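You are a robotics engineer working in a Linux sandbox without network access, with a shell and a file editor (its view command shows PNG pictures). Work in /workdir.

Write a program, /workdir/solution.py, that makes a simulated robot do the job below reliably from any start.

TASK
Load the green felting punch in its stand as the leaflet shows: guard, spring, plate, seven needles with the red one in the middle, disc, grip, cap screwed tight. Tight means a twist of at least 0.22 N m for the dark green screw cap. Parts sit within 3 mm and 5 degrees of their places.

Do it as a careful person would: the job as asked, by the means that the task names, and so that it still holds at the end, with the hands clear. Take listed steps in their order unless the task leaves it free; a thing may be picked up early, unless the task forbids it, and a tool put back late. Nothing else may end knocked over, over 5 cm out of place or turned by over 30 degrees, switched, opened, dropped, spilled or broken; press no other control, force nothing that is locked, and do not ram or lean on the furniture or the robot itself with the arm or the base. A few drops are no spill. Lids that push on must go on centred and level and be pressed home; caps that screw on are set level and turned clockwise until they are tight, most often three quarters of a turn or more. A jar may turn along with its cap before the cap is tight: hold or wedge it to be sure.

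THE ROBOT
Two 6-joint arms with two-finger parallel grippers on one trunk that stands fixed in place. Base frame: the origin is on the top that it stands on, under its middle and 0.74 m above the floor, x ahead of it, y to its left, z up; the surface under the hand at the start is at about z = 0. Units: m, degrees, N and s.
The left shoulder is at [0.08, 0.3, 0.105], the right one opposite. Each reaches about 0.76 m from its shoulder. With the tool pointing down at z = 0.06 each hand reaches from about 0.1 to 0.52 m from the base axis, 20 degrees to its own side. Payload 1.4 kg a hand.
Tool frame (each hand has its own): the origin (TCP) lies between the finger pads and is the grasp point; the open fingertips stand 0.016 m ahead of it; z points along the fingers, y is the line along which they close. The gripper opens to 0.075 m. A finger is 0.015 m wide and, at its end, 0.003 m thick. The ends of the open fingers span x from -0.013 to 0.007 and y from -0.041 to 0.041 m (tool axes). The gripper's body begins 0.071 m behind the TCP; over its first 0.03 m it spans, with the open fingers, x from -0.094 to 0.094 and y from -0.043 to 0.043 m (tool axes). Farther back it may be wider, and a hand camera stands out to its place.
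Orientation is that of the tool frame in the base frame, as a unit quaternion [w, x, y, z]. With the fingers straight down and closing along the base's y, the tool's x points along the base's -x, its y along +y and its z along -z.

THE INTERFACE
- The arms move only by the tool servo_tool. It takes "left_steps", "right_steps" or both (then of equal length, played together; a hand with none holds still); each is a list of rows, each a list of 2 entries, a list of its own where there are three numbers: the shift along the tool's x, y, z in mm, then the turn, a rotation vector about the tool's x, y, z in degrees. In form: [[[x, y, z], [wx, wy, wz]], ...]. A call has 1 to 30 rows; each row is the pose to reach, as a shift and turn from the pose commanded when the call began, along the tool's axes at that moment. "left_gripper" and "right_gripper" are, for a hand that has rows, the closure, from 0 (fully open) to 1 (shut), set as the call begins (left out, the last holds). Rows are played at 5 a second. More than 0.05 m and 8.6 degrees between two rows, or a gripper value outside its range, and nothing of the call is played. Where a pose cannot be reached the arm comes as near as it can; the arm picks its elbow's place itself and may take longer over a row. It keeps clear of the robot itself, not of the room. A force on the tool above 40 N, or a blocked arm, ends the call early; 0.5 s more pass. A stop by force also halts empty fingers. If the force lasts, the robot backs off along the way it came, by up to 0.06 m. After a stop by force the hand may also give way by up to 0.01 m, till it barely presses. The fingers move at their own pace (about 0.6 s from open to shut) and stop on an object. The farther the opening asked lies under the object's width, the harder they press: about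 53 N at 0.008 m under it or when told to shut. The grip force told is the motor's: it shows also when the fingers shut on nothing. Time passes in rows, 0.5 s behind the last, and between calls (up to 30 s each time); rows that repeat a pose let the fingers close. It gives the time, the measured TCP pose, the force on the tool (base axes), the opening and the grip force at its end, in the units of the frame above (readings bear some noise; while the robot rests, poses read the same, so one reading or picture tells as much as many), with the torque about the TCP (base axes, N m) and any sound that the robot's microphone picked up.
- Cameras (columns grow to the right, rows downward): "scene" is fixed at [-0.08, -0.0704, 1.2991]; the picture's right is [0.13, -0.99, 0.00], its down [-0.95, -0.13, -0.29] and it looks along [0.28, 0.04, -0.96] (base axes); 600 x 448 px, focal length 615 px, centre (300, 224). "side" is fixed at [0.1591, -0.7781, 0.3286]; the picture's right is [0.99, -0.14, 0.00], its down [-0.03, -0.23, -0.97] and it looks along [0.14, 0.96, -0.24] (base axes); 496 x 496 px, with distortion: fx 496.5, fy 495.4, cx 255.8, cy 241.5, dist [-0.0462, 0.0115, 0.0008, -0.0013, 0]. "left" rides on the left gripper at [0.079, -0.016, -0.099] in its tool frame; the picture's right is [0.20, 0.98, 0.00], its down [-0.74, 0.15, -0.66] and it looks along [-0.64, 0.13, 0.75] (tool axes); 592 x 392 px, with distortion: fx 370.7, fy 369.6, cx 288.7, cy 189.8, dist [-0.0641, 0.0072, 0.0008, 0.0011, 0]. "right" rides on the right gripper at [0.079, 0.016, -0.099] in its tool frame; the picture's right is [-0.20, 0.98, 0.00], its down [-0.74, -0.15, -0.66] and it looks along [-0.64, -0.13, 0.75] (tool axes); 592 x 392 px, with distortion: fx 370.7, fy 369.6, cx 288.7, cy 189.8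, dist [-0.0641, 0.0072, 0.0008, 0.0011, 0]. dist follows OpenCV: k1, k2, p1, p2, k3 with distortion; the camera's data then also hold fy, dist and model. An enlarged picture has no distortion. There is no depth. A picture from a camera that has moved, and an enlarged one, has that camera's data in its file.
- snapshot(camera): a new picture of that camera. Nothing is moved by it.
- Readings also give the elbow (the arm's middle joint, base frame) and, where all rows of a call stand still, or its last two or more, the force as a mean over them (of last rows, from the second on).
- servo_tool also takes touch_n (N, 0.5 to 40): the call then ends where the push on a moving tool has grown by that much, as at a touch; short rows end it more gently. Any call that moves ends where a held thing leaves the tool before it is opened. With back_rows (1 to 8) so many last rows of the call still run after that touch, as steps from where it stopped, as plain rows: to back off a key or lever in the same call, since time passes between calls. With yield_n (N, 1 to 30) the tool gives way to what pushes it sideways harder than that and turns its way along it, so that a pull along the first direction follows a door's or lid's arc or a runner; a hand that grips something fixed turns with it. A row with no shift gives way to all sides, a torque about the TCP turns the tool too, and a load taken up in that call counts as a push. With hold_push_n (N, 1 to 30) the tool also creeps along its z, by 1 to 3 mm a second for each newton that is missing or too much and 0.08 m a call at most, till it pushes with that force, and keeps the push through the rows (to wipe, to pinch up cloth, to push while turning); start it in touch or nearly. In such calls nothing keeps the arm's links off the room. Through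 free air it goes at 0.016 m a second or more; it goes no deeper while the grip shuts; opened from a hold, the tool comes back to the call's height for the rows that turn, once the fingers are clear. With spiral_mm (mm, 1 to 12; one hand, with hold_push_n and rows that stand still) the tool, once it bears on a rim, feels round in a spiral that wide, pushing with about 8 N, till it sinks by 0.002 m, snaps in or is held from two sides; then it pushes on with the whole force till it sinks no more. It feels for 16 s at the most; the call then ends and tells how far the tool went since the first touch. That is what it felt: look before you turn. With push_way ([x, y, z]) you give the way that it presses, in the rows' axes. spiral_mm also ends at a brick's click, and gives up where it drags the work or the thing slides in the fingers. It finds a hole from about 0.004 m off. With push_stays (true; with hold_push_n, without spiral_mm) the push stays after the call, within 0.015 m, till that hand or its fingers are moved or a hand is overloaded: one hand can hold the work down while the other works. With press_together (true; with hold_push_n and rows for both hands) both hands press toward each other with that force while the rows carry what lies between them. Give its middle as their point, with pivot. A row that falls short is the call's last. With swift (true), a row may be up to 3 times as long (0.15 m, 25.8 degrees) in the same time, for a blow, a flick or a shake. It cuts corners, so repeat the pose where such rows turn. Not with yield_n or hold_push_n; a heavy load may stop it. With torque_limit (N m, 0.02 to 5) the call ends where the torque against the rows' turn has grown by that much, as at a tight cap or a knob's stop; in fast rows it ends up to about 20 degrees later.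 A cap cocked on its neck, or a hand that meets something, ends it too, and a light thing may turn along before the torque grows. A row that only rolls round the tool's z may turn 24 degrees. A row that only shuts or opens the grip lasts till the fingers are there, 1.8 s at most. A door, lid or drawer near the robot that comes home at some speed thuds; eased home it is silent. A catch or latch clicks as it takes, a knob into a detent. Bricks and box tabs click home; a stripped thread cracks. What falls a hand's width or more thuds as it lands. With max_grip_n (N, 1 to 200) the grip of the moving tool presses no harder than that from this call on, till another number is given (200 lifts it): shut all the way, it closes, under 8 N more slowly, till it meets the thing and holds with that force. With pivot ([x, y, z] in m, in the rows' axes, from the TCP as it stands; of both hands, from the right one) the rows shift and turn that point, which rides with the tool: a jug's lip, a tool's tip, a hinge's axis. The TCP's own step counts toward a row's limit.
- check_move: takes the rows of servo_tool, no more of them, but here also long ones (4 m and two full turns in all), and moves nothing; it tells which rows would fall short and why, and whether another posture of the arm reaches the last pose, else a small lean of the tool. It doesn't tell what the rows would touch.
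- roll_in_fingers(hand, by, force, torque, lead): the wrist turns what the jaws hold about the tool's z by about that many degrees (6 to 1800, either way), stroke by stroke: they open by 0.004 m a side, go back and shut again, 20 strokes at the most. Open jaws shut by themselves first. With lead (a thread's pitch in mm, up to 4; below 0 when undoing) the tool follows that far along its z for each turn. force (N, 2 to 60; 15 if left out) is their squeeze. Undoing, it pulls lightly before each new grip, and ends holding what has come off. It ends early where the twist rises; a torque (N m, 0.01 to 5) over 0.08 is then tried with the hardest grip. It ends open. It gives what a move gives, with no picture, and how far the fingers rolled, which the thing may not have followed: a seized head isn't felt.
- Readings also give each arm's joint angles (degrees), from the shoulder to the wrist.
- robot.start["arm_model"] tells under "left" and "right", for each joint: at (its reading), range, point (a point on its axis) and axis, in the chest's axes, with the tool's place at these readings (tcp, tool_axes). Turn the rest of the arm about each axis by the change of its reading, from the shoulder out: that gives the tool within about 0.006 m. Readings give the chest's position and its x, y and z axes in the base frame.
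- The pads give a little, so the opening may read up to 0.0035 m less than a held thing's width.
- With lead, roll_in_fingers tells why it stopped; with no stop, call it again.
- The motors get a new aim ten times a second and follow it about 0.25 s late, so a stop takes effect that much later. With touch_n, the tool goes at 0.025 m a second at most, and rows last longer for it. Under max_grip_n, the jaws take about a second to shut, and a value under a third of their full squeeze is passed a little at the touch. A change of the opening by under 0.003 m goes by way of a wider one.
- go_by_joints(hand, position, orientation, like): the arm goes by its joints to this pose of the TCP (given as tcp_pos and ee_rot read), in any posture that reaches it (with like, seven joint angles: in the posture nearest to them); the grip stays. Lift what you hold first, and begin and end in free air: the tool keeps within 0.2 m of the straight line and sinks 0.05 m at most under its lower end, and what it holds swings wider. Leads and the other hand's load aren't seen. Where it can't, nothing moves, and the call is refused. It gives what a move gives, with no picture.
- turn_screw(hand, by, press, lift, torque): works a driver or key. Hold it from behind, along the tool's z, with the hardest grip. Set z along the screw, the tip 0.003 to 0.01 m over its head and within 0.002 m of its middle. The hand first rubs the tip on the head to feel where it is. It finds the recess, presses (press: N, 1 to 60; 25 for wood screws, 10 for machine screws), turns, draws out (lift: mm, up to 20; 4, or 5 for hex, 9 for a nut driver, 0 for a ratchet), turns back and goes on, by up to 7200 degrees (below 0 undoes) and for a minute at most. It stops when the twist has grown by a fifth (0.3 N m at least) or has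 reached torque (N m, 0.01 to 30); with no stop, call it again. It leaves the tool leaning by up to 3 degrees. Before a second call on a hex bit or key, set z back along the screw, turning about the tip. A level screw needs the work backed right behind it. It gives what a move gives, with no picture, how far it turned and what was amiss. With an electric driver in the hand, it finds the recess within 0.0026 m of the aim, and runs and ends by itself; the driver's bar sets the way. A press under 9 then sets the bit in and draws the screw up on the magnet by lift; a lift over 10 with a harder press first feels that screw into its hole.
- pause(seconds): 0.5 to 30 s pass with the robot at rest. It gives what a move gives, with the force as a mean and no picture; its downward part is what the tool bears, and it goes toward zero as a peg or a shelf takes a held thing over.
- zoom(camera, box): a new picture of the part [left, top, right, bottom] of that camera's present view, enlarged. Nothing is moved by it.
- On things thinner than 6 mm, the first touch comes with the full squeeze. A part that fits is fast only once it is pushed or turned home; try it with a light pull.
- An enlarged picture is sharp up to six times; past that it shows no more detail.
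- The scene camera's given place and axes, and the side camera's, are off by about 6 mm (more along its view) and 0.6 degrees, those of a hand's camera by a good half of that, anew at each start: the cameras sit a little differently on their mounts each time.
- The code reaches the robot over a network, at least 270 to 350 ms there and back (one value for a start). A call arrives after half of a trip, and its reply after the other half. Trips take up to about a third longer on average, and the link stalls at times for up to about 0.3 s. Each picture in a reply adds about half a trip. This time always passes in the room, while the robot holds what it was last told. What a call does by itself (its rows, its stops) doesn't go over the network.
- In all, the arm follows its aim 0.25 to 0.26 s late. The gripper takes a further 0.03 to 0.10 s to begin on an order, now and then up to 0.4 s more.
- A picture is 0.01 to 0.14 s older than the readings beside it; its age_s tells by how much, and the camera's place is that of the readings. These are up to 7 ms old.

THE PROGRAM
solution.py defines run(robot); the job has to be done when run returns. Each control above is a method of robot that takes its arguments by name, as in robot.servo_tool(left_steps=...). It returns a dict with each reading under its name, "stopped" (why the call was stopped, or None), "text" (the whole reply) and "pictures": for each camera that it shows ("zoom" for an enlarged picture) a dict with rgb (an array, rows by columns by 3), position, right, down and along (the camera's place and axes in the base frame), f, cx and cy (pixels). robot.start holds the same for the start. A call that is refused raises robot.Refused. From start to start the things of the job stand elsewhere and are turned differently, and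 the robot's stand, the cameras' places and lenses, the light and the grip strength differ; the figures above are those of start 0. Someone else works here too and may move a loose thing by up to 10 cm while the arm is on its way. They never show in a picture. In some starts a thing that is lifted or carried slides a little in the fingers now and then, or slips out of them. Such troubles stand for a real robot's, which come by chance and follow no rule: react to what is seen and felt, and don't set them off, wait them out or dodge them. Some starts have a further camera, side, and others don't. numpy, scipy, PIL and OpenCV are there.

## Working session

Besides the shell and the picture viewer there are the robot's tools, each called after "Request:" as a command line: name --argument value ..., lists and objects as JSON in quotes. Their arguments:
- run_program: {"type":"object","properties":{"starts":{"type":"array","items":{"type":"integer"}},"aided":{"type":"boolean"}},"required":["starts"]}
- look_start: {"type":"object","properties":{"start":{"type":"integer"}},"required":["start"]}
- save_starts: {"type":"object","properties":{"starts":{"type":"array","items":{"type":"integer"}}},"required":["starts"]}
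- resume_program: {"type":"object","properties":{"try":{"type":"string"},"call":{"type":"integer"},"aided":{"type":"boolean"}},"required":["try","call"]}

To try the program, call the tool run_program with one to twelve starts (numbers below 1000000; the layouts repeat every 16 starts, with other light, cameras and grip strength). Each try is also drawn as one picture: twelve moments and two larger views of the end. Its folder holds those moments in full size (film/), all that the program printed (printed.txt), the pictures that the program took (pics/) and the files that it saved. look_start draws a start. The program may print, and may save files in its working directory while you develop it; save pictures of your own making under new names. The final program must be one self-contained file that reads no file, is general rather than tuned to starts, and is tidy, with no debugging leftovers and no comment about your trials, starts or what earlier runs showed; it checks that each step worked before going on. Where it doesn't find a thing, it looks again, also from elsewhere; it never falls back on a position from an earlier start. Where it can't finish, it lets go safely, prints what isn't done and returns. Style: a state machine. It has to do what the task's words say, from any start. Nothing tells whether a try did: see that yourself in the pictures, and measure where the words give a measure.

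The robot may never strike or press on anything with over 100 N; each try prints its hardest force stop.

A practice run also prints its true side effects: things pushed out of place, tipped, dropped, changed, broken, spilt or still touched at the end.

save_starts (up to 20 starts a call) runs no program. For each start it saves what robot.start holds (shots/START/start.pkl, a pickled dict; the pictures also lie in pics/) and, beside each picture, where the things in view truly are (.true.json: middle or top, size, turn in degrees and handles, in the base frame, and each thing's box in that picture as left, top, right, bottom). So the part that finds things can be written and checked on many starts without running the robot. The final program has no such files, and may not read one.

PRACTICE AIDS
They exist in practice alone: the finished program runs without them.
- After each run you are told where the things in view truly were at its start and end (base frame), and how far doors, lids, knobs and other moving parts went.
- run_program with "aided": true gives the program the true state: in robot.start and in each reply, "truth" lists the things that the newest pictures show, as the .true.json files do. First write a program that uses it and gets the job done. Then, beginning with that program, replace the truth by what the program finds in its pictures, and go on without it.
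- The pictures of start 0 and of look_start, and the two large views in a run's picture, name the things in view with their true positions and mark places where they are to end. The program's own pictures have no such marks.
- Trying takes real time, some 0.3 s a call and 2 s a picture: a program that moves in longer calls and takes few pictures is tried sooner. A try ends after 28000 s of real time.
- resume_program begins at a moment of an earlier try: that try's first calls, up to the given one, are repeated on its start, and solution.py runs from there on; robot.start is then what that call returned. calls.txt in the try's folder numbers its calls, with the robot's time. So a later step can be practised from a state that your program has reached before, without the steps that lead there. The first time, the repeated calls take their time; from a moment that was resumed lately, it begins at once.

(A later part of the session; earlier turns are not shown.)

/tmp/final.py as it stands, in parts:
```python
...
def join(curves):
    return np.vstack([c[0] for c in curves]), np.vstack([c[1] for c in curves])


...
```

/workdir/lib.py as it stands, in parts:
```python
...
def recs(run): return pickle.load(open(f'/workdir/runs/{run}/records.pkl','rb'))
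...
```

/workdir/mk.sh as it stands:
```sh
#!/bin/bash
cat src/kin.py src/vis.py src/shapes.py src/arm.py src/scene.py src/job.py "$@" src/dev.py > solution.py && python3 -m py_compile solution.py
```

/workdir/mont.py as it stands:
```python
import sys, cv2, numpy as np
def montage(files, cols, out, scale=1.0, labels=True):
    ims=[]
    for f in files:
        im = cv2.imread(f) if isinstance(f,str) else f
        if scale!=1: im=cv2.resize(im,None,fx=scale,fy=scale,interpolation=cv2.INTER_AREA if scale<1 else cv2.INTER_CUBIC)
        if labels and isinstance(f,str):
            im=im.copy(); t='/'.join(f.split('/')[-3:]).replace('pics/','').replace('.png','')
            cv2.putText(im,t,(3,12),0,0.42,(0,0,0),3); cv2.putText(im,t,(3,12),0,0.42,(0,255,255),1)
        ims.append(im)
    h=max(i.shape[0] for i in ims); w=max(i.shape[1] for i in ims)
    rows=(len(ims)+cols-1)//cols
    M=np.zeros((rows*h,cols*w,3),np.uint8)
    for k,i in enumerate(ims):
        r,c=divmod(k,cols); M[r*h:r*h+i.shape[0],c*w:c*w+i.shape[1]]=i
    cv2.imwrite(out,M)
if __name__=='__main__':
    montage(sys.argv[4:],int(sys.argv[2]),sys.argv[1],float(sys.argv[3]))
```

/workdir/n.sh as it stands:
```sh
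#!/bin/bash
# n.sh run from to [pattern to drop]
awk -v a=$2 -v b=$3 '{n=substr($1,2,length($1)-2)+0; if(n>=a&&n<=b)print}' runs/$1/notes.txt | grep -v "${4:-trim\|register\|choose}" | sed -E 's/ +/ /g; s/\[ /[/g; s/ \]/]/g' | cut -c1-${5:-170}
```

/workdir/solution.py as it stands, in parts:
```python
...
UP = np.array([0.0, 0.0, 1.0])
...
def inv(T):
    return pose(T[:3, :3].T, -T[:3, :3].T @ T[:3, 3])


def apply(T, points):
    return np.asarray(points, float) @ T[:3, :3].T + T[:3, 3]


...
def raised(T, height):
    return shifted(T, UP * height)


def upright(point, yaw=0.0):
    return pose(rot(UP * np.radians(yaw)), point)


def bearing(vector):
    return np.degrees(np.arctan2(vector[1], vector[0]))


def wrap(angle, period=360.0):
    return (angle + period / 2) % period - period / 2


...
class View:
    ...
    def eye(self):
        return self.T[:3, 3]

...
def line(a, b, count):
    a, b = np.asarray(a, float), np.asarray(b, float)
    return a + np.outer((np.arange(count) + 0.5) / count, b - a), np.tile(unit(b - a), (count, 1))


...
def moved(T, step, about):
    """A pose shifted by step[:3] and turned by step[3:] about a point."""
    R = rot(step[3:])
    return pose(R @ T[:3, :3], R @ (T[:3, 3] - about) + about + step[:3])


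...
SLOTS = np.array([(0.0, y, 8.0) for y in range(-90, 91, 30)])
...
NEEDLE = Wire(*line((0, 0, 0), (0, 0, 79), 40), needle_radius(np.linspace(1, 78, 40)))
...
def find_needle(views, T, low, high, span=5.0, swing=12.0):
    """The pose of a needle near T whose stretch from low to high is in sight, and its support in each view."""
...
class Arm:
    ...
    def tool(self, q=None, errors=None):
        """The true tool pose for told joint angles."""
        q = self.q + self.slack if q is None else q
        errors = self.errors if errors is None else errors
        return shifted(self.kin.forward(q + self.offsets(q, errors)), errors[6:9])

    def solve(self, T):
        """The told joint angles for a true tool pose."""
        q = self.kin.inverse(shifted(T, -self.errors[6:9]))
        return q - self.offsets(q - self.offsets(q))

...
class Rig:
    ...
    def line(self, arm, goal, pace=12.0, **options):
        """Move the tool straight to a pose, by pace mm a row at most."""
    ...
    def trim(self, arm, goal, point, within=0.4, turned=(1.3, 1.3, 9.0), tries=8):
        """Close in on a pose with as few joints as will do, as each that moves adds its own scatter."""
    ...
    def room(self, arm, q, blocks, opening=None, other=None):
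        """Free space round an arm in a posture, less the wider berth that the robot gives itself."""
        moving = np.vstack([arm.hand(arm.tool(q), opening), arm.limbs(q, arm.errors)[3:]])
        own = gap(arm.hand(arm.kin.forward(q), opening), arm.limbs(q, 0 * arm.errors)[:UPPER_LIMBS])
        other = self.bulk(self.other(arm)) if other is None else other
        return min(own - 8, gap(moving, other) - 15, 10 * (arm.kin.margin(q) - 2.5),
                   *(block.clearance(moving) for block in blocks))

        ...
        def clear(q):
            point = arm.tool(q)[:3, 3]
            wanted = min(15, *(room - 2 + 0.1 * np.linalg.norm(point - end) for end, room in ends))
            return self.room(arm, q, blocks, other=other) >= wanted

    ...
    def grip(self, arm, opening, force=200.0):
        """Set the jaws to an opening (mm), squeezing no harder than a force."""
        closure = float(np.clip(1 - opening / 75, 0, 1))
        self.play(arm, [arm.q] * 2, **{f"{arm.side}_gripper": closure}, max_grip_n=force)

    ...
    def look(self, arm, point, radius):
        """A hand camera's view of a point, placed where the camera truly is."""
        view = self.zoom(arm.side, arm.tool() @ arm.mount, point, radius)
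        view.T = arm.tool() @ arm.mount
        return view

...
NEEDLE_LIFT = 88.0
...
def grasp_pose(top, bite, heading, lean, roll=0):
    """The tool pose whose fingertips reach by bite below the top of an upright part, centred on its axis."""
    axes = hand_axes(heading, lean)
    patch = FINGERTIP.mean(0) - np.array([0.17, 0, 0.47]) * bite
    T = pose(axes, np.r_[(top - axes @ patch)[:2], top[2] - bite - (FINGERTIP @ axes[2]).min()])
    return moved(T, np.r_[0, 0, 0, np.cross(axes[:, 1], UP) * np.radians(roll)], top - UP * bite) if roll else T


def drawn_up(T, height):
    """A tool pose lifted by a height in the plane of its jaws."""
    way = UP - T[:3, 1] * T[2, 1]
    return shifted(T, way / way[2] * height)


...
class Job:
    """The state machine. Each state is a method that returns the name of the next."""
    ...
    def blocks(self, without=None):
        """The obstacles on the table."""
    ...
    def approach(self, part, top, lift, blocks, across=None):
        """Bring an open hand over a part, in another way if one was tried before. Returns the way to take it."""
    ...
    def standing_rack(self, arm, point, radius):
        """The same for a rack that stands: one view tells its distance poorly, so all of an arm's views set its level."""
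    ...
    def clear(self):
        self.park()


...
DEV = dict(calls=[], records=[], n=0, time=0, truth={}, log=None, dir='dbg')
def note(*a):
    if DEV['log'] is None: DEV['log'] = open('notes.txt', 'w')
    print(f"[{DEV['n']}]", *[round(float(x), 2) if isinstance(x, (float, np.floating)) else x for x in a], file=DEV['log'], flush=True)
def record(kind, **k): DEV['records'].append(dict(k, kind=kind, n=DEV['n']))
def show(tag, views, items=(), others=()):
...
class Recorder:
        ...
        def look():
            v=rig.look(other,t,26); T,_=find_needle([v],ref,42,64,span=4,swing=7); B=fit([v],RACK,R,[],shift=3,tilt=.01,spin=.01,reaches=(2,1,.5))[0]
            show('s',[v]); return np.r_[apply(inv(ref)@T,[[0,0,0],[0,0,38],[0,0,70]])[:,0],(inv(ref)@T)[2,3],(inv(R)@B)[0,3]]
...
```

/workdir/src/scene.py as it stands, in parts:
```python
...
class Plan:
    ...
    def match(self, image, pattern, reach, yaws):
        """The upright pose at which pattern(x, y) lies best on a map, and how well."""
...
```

```bash
cd /workdir; ./n.sh 047_start107 0 999 "trim\|rack" 220
```

```text
[188] STATE draw red needle t 0
[202] C 2 14 22 0 -20 0 14.2 25 [-1.35 -0.29 0.6 0.25 1.42] [-1.46 -0.27 0.73 0.5 1.37] d [-0.11 0.02 0.13 0.25 -0.05] 1.2 None
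[206] C 2 14 22 0 -20 0 14.2 25 [-1.03 -0.11 0.68 0.25 1.43] [-0.91 -0.11 0.56 0.5 1.47] d [0.12 -0.01 -0.12 0.25 0.04] 1.2 None
[210] C 2 14 22 0 -20 0 14.2 25 [-2.03 -0.44 0.9 0.25 1.42] [-1.35 -0.29 0.6 0.25 1.54] d [0.68 0.15 -0.3 0. 0.12] 1.2 None
[214] C 2 14 22 0 -20 0 14.2 25 [-1.25 -0.19 0.7 0.25 1.54] [-1.46 -0.27 0.73 0.5 1.55] d [-0.21 -0.08 0.03 0.25 0.02] 1.2 None
[218] C 2 14 22 0 -20 0 14.2 25 [-1.84 -0.25 1.09 0. 1.52] [-1.37 -0.18 0.83 0.25 1.55] d [0.47 0.07 -0.26 0.25 0.03] 1.2 None
[222] C 2 14 22 0 -20 0 14.2 25 [-1.23 0.23 1.46 -0.25 1.55] [-0.93 -0.01 0.78 0.25 1.58] d [0.3 -0.23 -0.68 0.5 0.03] 1.2 None
[226] C 2 14 22 0 -20 0 14.2 25 [-0.72 0.08 0.75 0. 1.61] [-0.71 0.08 0.75 0.25 1.62] d [0.01 0.01 0.01 0.25 0.01] 1.2 None
[237] C 2 14 22 0 -20 0 2.4 25 [-1.06 0. 0.89 0. 1.41] [-1.65 -0.59 0.3 0.25 1.45] d [-0.59 -0.59 -0.59 0.25 0.05] 1.0 None
[242] C 2 14 22 0 -20 0 1.9 25 [-0.76 -0.36 -0.02 0.25 1.48] [-1.1 -0.43 0.13 0.25 1.5] d [-0.34 -0.07 0.15 -0. 0.02] 1.2 None
[247] C 2 14 22 0 -20 0 2.4 25 [-1.15 -0.09 0.8 0.25 1.52] [-0.93 -0.01 0.78 0.25 1.51] d [0.22 0.09 -0.02 0. -0.01] 1.2 None
[252] C 2 14 22 0 -20 0 2.2 25 [-0.85 0.21 1.1 0.25 1.58] [-0.73 0.19 0.98 0.25 1.62] d [0.12 -0.01 -0.12 0. 0.04] 1.2 None
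[257] C 2 14 22 0 -20 0 2.6 25 [-0.76 0.3 1.19 0. 1.58] [-1.23 -0.31 0.48 0.25 1.61] d [-0.47 -0.61 -0.72 0.25 0.03] 1.0 None
[262] C 2 14 22 0 -20 0 1.9 25 [-1.05 0.01 0.9 0.25 1.65] [-1.51 -0.05 1.18 0.25 1.65] d [-0.46 -0.06 0.27 -0. 0.] 1.0 None
[267] C 2 14 22 0 -20 0 1.9 25 [-1.17 0.02 1.03 0.25 1.63] [-1.17 0.02 1.03 0.25 1.64] d [0. 0. 0. 0. 0.01] 1.0 None
[278] C 2 9 22 0 -20 0 13.9 25 [-1.52 -0.06 1.17 0. 1.41] [-1.86 -0.14 1.31 0. 1.42] d [-0.34 -0.08 0.15 0. 0.02] 0.7 None
[282] C 2 9 22 0 -20 0 13.9 25 [-1.64 -0.05 1.29 0. 1.41] [-1.85 -0.13 1.32 0.25 1.38] d [-0.21 -0.08 0.03 0.25 -0.03] 0.7 None
[286] C 2 9 22 0 -20 0 13.9 25 [-1.64 -0.05 1.29 0. 1.4] [-1.85 -0.13 1.32 0.25 1.36] d [-0.21 -0.08 0.03 0.25 -0.04] 1.0 None
[290] C 2 9 22 0 -20 0 13.9 25 [-1.76 -0.04 1.41 0. 1.38] [-1.86 -0.14 1.31 0. 1.4] d [-0.1 -0.1 -0.1 0. 0.03] 1.0 None
[294] C 2 9 22 0 -20 0 13.9 25 [-1.76 -0.04 1.41 0. 1.4] [-1.75 -0.03 1.42 0.25 1.51] d [0.01 0.01 0.01 0.25 0.11] 0.7 None
[298] C 2 9 22 0 -20 0 13.9 25 [-1.39 -0.86 -0.41 -0.5 1.41] [-1.38 -0.19 0.82 0. 1.42] d [0.01 0.67 1.23 0.5 0.02] 0.7 None
[302] C 2 9 22 0 -20 0 13.9 25 [-1.76 -0.04 1.41 0. 1.46] [-1.75 -0.03 1.42 0.25 1.43] d [0.01 0.01 0.01 0.25 -0.02] 0.7 None
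[316] C 2 14 22 0 -20 15 13.9 25 [-1.56 0.16 1.61 0. 1.48] [-1.1 0.23 1.34 0. 1.53] d [0.46 0.06 -0.27 0. 0.05] 1.0 None
[321] C 2 14 22 0 -20 15 13.9 25 [-1.23 0.23 1.46 -0.25 1.51] [-1.33 -0.41 0.38 0.25 1.48] d [-0.1 -0.63 -1.08 0.5 -0.03] 1.2 None
[328] C 2 14 22 0 -20 15 14.2 25 [-1.63 -0.04 1.3 0.25 1.47] [-0.3 -0.3 -0.3 0. 1.46] d [1.33 -0.26 -1.6 -0.25 -0.01] 1.0 None
[333] C 2 14 22 0 -20 15 14.2 25 [-0.69 -0.16 0.29 -0.5 1.48] [-0.78 -0.91 -1.02 0.25 1.47] d [-0.09 -0.76 -1.32 0.75 -0.02] 1.2 None
[340] C 2 14 22 0 -20 15 14.2 25 [-1.19 -0.66 -0.21 -0.75 1.52] [-0.54 -0.94 -1.28 0.25 1.55] d [0.65 -0.28 -1.06 1. 0.03] 1.0 None
[345] C 2 14 22 0 -20 15 13.9 25 [-0.28 -1.08 -1.74 0. 1.58] [-0.1 -0.76 -1.32 -0.25 1.56] d [0.18 0.32 0.43 -0.25 -0.02] 1.0 None
[355] C 2 9 22 0 -20 15 13.9 25 [-0.36 -1.29 -2.07 0. 1.44] [-0.95 -1.34 -1.68 0.5 1.4] d [-0.59 -0.06 0.39 0.5 -0.04] 1.0 None
[361] C 2 9 22 0 -20 15 13.9 25 [-0.57 -1.5 -2.28 0.5 1.41] [-0.08 -0.88 -1.55 0. 1.5] d [0.49 0.62 0.74 -0.5 0.1] 0.7 None
[367] C 2 9 22 0 -20 15 13.9 25 [0. -1.46 -2.68 0.5 1.47] [-0.65 -1.04 -1.38 0.5 1.54] d [-0.65 0.41 1.3 0. 0.07] 0.7 None
[372] C 2 9 22 0 -20 15 13.9 25 [-0.45 -1.51 -2.41 0.5 1.57] [-0.48 -1.28 -1.94 0. 1.41] d [-0.03 0.24 0.46 -0.5 -0.17] 1.0 None
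[377] C 2 9 22 0 -20 15 13.9 25 [0.02 -1.57 -2.91 0.5 1.42] [-0.37 -1.3 -2.08 0.5 1.34] d [-0.39 0.27 0.83 0. -0.08] 1.0 None
[382] C 2 9 22 0 -20 15 13.9 25 [-0.22 -1.54 -2.66 0.5 1.45] [0.02 -0.78 -1.45 0. 1.44] d [0.24 0.77 1.21 -0.5 -0.] 0.7 None
[383] real 336.77 cpu 8.44
```

```bash
cd /workdir && cat > t.py <<'E'
from lib import *
import re
ims=[]
for d in sorted(glob.glob('runs/023*')):
    run=d[5:]; R=recs(run); C=None
    for l in open(d+'/notes.txt'):
        m=re.match(r'\[(\d+)\] DRAW (\S+) (\d) JAM',l)
        if not m: continue
        n=int(m[1]); cy=[r for r in R if r['kind']=='cycle' and r['n']<n][-12:]
        print(run,m[2],m[3],' '.join(f"{r['nd'][0]:.0f}/{r['nd'][1]}/{r['nd'][2]}"+('' if not (r['rk']-p['rk']).any() else '*') for p,r in zip([cy[0]]+cy,cy)),l.split(']',2)[2][:40].strip())
        op=[r for r in R if r['kind']=='show' and r['tag']=='open' and r['n']<n][-1]
        im=cv2.imread(f"{d}/dbg/{op['n']:04d}_open.jpg"); ims.append(im[130:290,220:370])
cv2.imwrite('v/x.jpg',np.hstack(ims))
E
python3 t.py
```

```text
023_start35 bite20 1 -31/4/8 -30/4/8 -29/4/8 -28/4/8 -27/4/8 -27/4/8 -34/2/10* -35/3/9* -35/3/8* -34/3/8* -34/3/8* -33/3/8* (-31.0, 4, 12) 0.9 [-1.5, 1.9]
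023_start38 bite20 6 -2/3/8 -1/3/8 0/3/8* 1/3/8 3/3/8 3/3/8 1/1/8* 1/2/8 0/2/8 0/2/8 -1/2/8 -1/2/8 (-1.0, 2, 16) 0.6 [-2.0, 1.3]
023_start40 slow7deep 0 -41/5/8 -40/5/8 -41/5/8 -41/5/8 -41/5/8 -41/5/8 -43/5/8 -44/5/8 -44/5/8 -45/5/8 -45/5/8 -45/5/8* (-44.0, 5, 12) 1.5 [-2.3, 1.5]
023_start40 nolimit 6 -7/0/8 -7/0/8 -7/0/8 -7/0/8 -6/0/8 -7/0/8 -9/0/8* -10/0/8 -10/0/8 -10/0/8 -10/0/8 -10/0/8 (-8.0, 2, 14) 1.0 [-1.8, 1.5]
023_start44 base 0 -26/1/8 -26/2/8 -24/2/8 -24/2/8 -24/2/8 -25/2/8 -33/1/8 -33/1/8 -33/1/8 -32/2/8 -32/2/8 -32/2/8 (-31.0, 1, 14) 1.0 [-1.7, 2.0]
023_start44 deep 3 -31/2/8 -30/2/8 -30/2/8 -30/2/8 -30/2/8 -30/2/8 -32/2/8 148/2/8 151/2/8 151/2/8* 151/2/8 152/2/8* (153.0, 0, 13) 0.8 [-1.8, 1.4]
023_start45 slow 1 -30/2/8 -30/2/8 -30/2/8 -30/2/8 -30/2/8 -30/2/8 -33/4/9* -35/6/9* -35/5/9* -36/5/9* -36/5/9* -36/5/9* (-29.0, 6, 15) 0.8 [-1.3, 1.7]
023_start45 deep 2 -39/2/10 -38/2/8 -38/2/8 -38/2/8 -38/2/8 -38/2/8 -43/0/8* -42/0/8 -41/0/8 -40/0/8 -40/0/8 -40/0/8* (-39.0, 1, 16) 0.6 [-1.9, 2.0]
023_start45 bite20 3 -44/5/8 -42/5/8 -40/5/8 -39/5/8 -38/5/8 -38/5/8 -42/3/9* -42/4/9* -40/4/8* -39/4/8* -39/4/8 -39/4/8 (-38.0, 5, 14) 1.5 [-2.0, 1.4]
```

View /workdir/v/x.jpg

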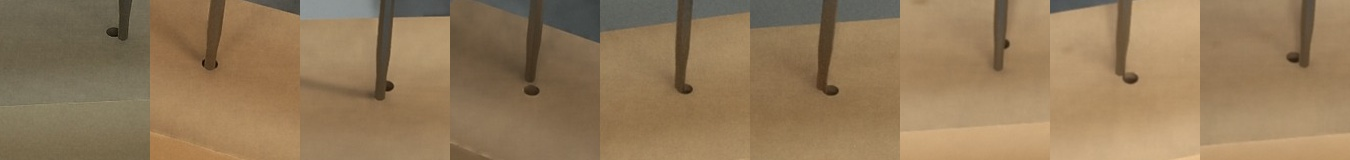

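```bash
cd /workdir && cat > exp/assay2.py <<'E'

_S=int(os.getcwd().split('start')[-1]); rng=np.random.default_rng(_S)
def _rk():
    r=[t for t in DEV['last'].get('truth') or [] if 'rack' in t['name']]
    return np.r_[np.array(r[0]['centre'])*1000,r[0]['yaw'],r[0]['tilt']] if r else np.zeros(5)
def _choose(self):
    if not self.fitted: self.fitted.update(guard=np.eye(4),spring=np.eye(4),plate=upright(UP*80))
    return "draw" if self.rack_read else "read_rack"
def _draw(self):
    part, rig = self.part, self.rig; count=0; free=list(rng.permutation(7))
    while free and count<LIMIT:
        K=free.pop(0); slot=SLOTS[K]; hole=np.r_[slot[:2],46]; rack=self.places['rack']; self.tried.clear()
        way = self.approach(part, apply(rack,slot+UP*79), NEEDLE_LIFT, self.blocks("rack"), bearing(rack[:2, 0])); arm = self.arm
        view, rack = self.standing_rack(arm, hole, 55); T,_=find_needle([view],rack@upright(slot),40,75,span=3,swing=5); show('see',[view],[(NEEDLE,T)])
        c=apply(T,UP*8)-UP*8; x=way[0]+wrap(bearing(rack[:2,0])-way[0],180); lean=way[1]; prev=x; jam=False
        H=[h for h in x+np.arange(-35,36,5) if min(rig.room(arm,arm.solve(grasp_pose(c+UP*79,b,h,lean)),self.blocks('rack'),14) for b in (14,-20))>12] or [way[0]]
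        for i in range(8):
            h=rng.choice(H); bite=rng.choice([6,9,14]); m=rng.uniform(-1.7,1.7); roll=rng.normal(0,.7); force=rng.choice([25,200]); pre=rng.random()<.3
            l=upright([0,0,0],h)[:3,1]; f=upright([0,0,0],h)[:3,0]
            G=moved(grasp_pose(c+UP*79,bite,h,lean),np.r_[l*m,f*np.radians(roll)],c+UP*19); p=apply(inv(G),c+UP*19+l*m)
            if not i: rig.line(arm,raised(G,bite+5),pace=6)
            rig.line(arm,G,pace=4,free=False); rig.trim(arm,G,p,.8,(1.5,1.5,9),tries=2)
            if abs((arm.tool()-G)[2,3])>1: rig.line(arm,raised(arm.tool(),(G-arm.tool())[2,3]),free=False)
            show('open',[rig.look(arm,c+UP*48,20)]); n0=DEV['n']; tool=arm.tool()
            if pre: rig.grip(arm,3)
            o=arm.opening; rig.grip(arm,0,float(force)); w=arm.opening; show('shut',[rig.look(arm,c+UP*48,20)]); n1=DEV['n']; r0=_rk()
            T0=arm.tool(); rig.line(arm,drawn_up(T0,8),pace=4); r=_rk(); jam=r[2]>23.5 or r[4]>0; count+=1
            rig.line(arm,T0,pace=4,free=False); rig.grip(arm,14); v=rig.look(arm,c+UP*48,20); show('free',[v])
            note('TRIAL',K,i,'JAM' if jam else '-',bite,round(h-x),round(h-prev),m,roll,force,o,w,r-r0)
            record('trial',K=K,i=i,jam=jam,bite=bite,h=h,off=h-x,hook=h-prev,m=m,roll=roll,force=force,pre=o,w=w,c=c,tool=tool,shut=T0,n0=n0,n1=n1,side=arm.side,lift=r-r0)
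            prev=h
            if jam: break
            T,(s,)=find_needle([v],upright(c),41,64,span=5,swing=7)
            if s>.3: c=np.r_[apply(T,UP*19)[:2],c[2]]
        if not jam: free.append(K)
        rig.line(arm,raised(arm.tool(),40))
        if jam: self.standing_rack(arm,hole,70)
def _recover(self):
    if self.troubles[3]>3: return None
    self.rig.grip(self.arm,14); self.rig.line(self.arm,raised(self.arm.tool(),30)); return 'survey'
Job.choose=_choose; Job.draw=_draw; Job.recover=_recover
E
./mk.sh && cat exp/assay2.py >> solution.py; echo "LIMIT=8" >> solution.py
```

```text
(no output)
```

Request:
run_program --starts '[107]' --aided true

```text
start 107: the program ran to its end; ended at 221 s after 160 calls; force stops 0; side effects: none; picture: runs/048_start107/film.png
truly, at the start (base frame, m): clear guard tube middle [0.1, -0.047, 0.018], turned -145.0 degrees; guard spring middle [0.225, 0.115, 0.012], turned -113.0 degrees; white needle plate middle [0.196, 0.28, 0.013], turned 77.0 degrees; black pressure disc middle [0.308, -0.24, 0.007], turned -166.0 degrees; orange grip ring middle [0.35, -0.139, 0.01], turned 70.0 degrees; dark green screw cap middle [0.146, -0.22, 0.022], turned 93.0 degrees; folded teal t-shirt middle [0.293, -0.424, 0.03], turned -89.0 degrees; folded teal t-shirt middle [0.299, -0.419, 0.01], turned -91.0 degrees; beech needle rack middle [0.343, 0.118, 0.023], turned -77.0 degrees; mended teal t-shirt middle [0.549, -0.417, 0.033], its own corners (two of the hem, then the upper outer ends) [[0.451, -0.443, 0.002], [0.542, -0.455, 0.002], [0.622, -0.484, 0.003], [0.508, -0.348, 0.003]], the middle of its top edge [0.651, -0.383, 0.009], 22% lying open; green punch barrel middle [0.265, -0.08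, 0.07], turned -90.0 degrees; punch leaflet middle [0.561, 0.023, 0.133], turned -95.0 degrees
truly, at the end (base frame, m): clear guard tube middle [0.1, -0.047, 0.018], turned -145.0 degrees; guard spring middle [0.225, 0.115, 0.012], turned -113.0 degrees; white needle plate middle [0.196, 0.28, 0.013], turned 77.0 degrees; red topped needle middle [0.347, 0.089, 0.048], turned 18.0 degrees; yellow topped needle middle [0.352, 0.061, 0.048], turned 7.0 degrees; yellow topped needle middle [0.356, 0.031, 0.048], turned 7.0 degrees; yellow topped needle middle [0.334, 0.21, 0.047], turned 7.0 degrees; yellow topped needle middle [0.337, 0.18, 0.048], turned 7.0 degrees; yellow topped needle middle [0.341, 0.149, 0.048], turned 7.0 degrees; yellow topped needle middle [0.345, 0.119, 0.048], turned 7.0 degrees; black pressure disc middle [0.308, -0.24, 0.007], turned -166.0 degrees; orange grip ring middle [0.35, -0.139, 0.01], turned 70.0 degrees; dark green screw cap middle [0.146, -0.22, 0.022], turned 93.0 degrees; beech needle rack middle [0.343, 0.12, 0.023], turned -83.0 degrees; green punch barrel middle [0.265, -0.08, 0.07], turned -90.0 degrees; folded teal t-shirt middle [0.293, -0.424, 0.03], turned -89.0 degrees
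Not done: red needle, needle 1, needle 2, needle 3, needle 4, needle 5, needle 6, disc, grip, cap, tightening the cap
```

```bash
cd /workdir; ./n.sh 048_start107 70 999 "trim\|slot" 220
```

```text
[77] rack left [2.51 0.49 -1.9] 0.38 0.0 0.8
[77] STATE draw red needle t 111.1
[77] grasp plan red needle 2.66 left (-20, 25, 0)
[83] rack left [0.56 -0.94 -2.02] 0.4 0.01 0.77
[95] TRIAL 2 0 - 6 -5 -5 -0.29 1.11 200 13.9 0.7 [0. 0. 0. 0. 0.]
[105] TRIAL 2 1 - 6 -25 -20 -0.95 -0.23 25 3.1 0.7 [0. 0. 0. 0. 0.]
[115] TRIAL 2 2 - 14 30 55 1.62 0.35 200 3.1 1.0 [0. 0. 0. 0. 0.]
[123] TRIAL 2 3 - 6 -15 -45 -0.72 -0.08 200 13.9 0.7 [0. 0. 0. 0. 0.]
[133] TRIAL 2 4 - 6 -5 10 0.76 -0.11 200 3.6 0.7 [0. 0. 0. 0. 0.]
[142] TRIAL 2 5 - 9 30 35 0.26 0.02 25 14.6 1.0 [0. 0. 0. 0. 0.]
[150] TRIAL 2 6 - 6 25 -5 -1.51 -0.97 25 13.9 0.7 [0. 0. 0. 0. 0.]
[158] TRIAL 2 7 JAM 14 5 -20 -1.08 -0.1 25 13.9 1.2 [-2. 2. 4. -3. 1.]
[160] rack left [0.15 1.69 -0.44] 5.98 0.01 0.59
[160] real 320.22 cpu 22.68
```

```bash
cd /workdir && ls && cat mk.sh final.sh && wc -l src/* && cat exp/assay2.py
```

```text
BODY.pkl
BODYF.pkl
JAM.pkl
JAM2.pkl
MIS.pkl
O.pkl
P.pkl
PL.pkl
Q2.pkl
RK.pkl
RL.pkl
S.pkl
SC.pkl
__pycache__
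a1.py
a10.py
a11.py
a12.py
a13.py
a14.py
a15.py
a16.py
a17.py
a18.py
a19.py
a2.py
a3.py
a4.py
a5.py
a6.py
a7.py
a8.py
a9.py
an_bite.py
an_body.py
an_body2.py
an_ch.py
an_disc.py
an_j39.py
an_j39b.py
an_jam.py
an_jam2.py
an_k.py
an_mis.py
an_off.py
an_pl.py
an_press.py
an_pulse.py
an_pulse2.py
an_q.py
an_q2.py
an_reach.py
an_reg.py
an_scan.py
an_scan2.py
an_scan3.py
an_sl.py
an_sl2.py
an_slide.py
an_spot.py
an_spot2.py
an_tilt.py
an_trueslide.py
an_wrap.py
dims.py
disc_rows.pkl
ed.py
exp
fake.py
final.sh
fk.sh
lib.py
mk.sh
mkpl.py
mont.py
n.sh
old
pics
runs
s1.py
s2.py
s3.py
s4.py
s5.py
s6.py
s7.py
s8.py
s9.py
scan.pkl
shots
solution.py
src
start0
t.py
t1.py
t10.py
t11.py
t2.out
t2.py
t3.py
t4.py
t5.py
t6.py
t7.py
t8.py
t9.py
tm.py
tr.sh
tt.py
v
#!/bin/bash
cat src/kin.py src/vis.py src/shapes.py src/arm.py src/scene.py src/job.py "$@" src/dev.py > solution.py && python3 -m py_compile solution.py
#!/bin/bash
cat src/head.py src/kin.py src/vis.py src/shapes.py src/arm.py src/scene.py src/job.py | grep -v '  #dev$' > ${1:-solution.py} && python3 -m py_compile ${1:-solution.py} && ! grep -n 'note(\|show(\|record(\|DEV\|#dev' ${1:-solution.py}
   375 src/arm.py
    66 src/dev.py
     7 src/head.py
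   832 src/job.py
   156 src/kin.py
   134 src/scene.py
   102 src/shapes.py
   374 src/vis.py
  2046 total

_S=int(os.getcwd().split('start')[-1]); rng=np.random.default_rng(_S)
def _rk():
    r=[t for t in DEV['last'].get('truth') or [] if 'rack' in t['name']]
    return np.r_[np.array(r[0]['centre'])*1000,r[0]['yaw'],r[0]['tilt']] if r else np.zeros(5)
def _choose(self):
    if not self.fitted: self.fitted.update(guard=np.eye(4),spring=np.eye(4),plate=upright(UP*80))
    return "draw" if self.rack_read else "read_rack"
def _draw(self):
    part, rig = self.part, self.rig; count=0; free=list(rng.permutation(7))
    while free and count<LIMIT:
        K=free.pop(0); slot=SLOTS[K]; hole=np.r_[slot[:2],46]; rack=self.places['rack']; self.tried.clear()
        way = self.approach(part, apply(rack,slot+UP*79), NEEDLE_LIFT, self.blocks("rack"), bearing(rack[:2, 0])); arm = self.arm
        view, rack = self.standing_rack(arm, hole, 55); T,_=find_needle([view],rack@upright(slot),40,75,span=3,swing=5); show('see',[view],[(NEEDLE,T)])
        c=apply(T,UP*8)-UP*8; x=way[0]+wrap(bearing(rack[:2,0])-way[0],180); lean=way[1]; prev=x; jam=False
        H=[h for h in x+np.arange(-35,36,5) if min(rig.room(arm,arm.solve(grasp_pose(c+UP*79,b,h,lean)),self.blocks('rack'),14) for b in (14,-20))>12] or [way[0]]
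        for i in range(8):
            h=rng.choice(H); bite=rng.choice([6,9,14]); m=rng.uniform(-1.7,1.7); roll=rng.normal(0,.7); force=rng.choice([25,200]); pre=rng.random()<.3
            l=upright([0,0,0],h)[:3,1]; f=upright([0,0,0],h)[:3,0]
            G=moved(grasp_pose(c+UP*79,bite,h,lean),np.r_[l*m,f*np.radians(roll)],c+UP*19); p=apply(inv(G),c+UP*19+l*m)
            if not i: rig.line(arm,raised(G,bite+5),pace=6)
            rig.line(arm,G,pace=4,free=False); rig.trim(arm,G,p,.8,(1.5,1.5,9),tries=2)
            if abs((arm.tool()-G)[2,3])>1: rig.line(arm,raised(arm.tool(),(G-arm.tool())[2,3]),free=False)
            show('open',[rig.look(arm,c+UP*48,20)]); n0=DEV['n']; tool=arm.tool()
            if pre: rig.grip(arm,3)
            o=arm.opening; rig.grip(arm,0,float(force)); w=arm.opening; show('shut',[rig.look(arm,c+UP*48,20)]); n1=DEV['n']; r0=_rk()
            T0=arm.tool(); rig.line(arm,drawn_up(T0,8),pace=4); r=_rk(); jam=r[2]>23.5 or r[4]>0; count+=1
            rig.line(arm,T0,pace=4,free=False); rig.grip(arm,14); v=rig.look(arm,c+UP*48,20); show('free',[v])
            note('TRIAL',K,i,'JAM' if jam else '-',bite,round(h-x),round(h-prev),m,roll,force,o,w,r-r0)
            record('trial',K=K,i=i,jam=jam,bite=bite,h=h,off=h-x,hook=h-prev,m=m,roll=roll,force=force,pre=o,w=w,c=c,tool=tool,shut=T0,n0=n0,n1=n1,side=arm.side,lift=r-r0)
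            prev=h
            if jam: break
            T,(s,)=find_needle([v],upright(c),41,64,span=5,swing=7)
            if s>.3: c=np.r_[apply(T,UP*19)[:2],c[2]]
        if not jam: free.append(K)
        rig.line(arm,raised(arm.tool(),40))
        if jam: self.standing_rack(arm,hole,70)
def _recover(self):
    if self.troubles[3]>3: return None
    self.rig.grip(self.arm,14); self.rig.line(self.arm,raised(self.arm.tool(),30)); return 'survey'
Job.choose=_choose; Job.draw=_draw; Job.recover=_recover
```

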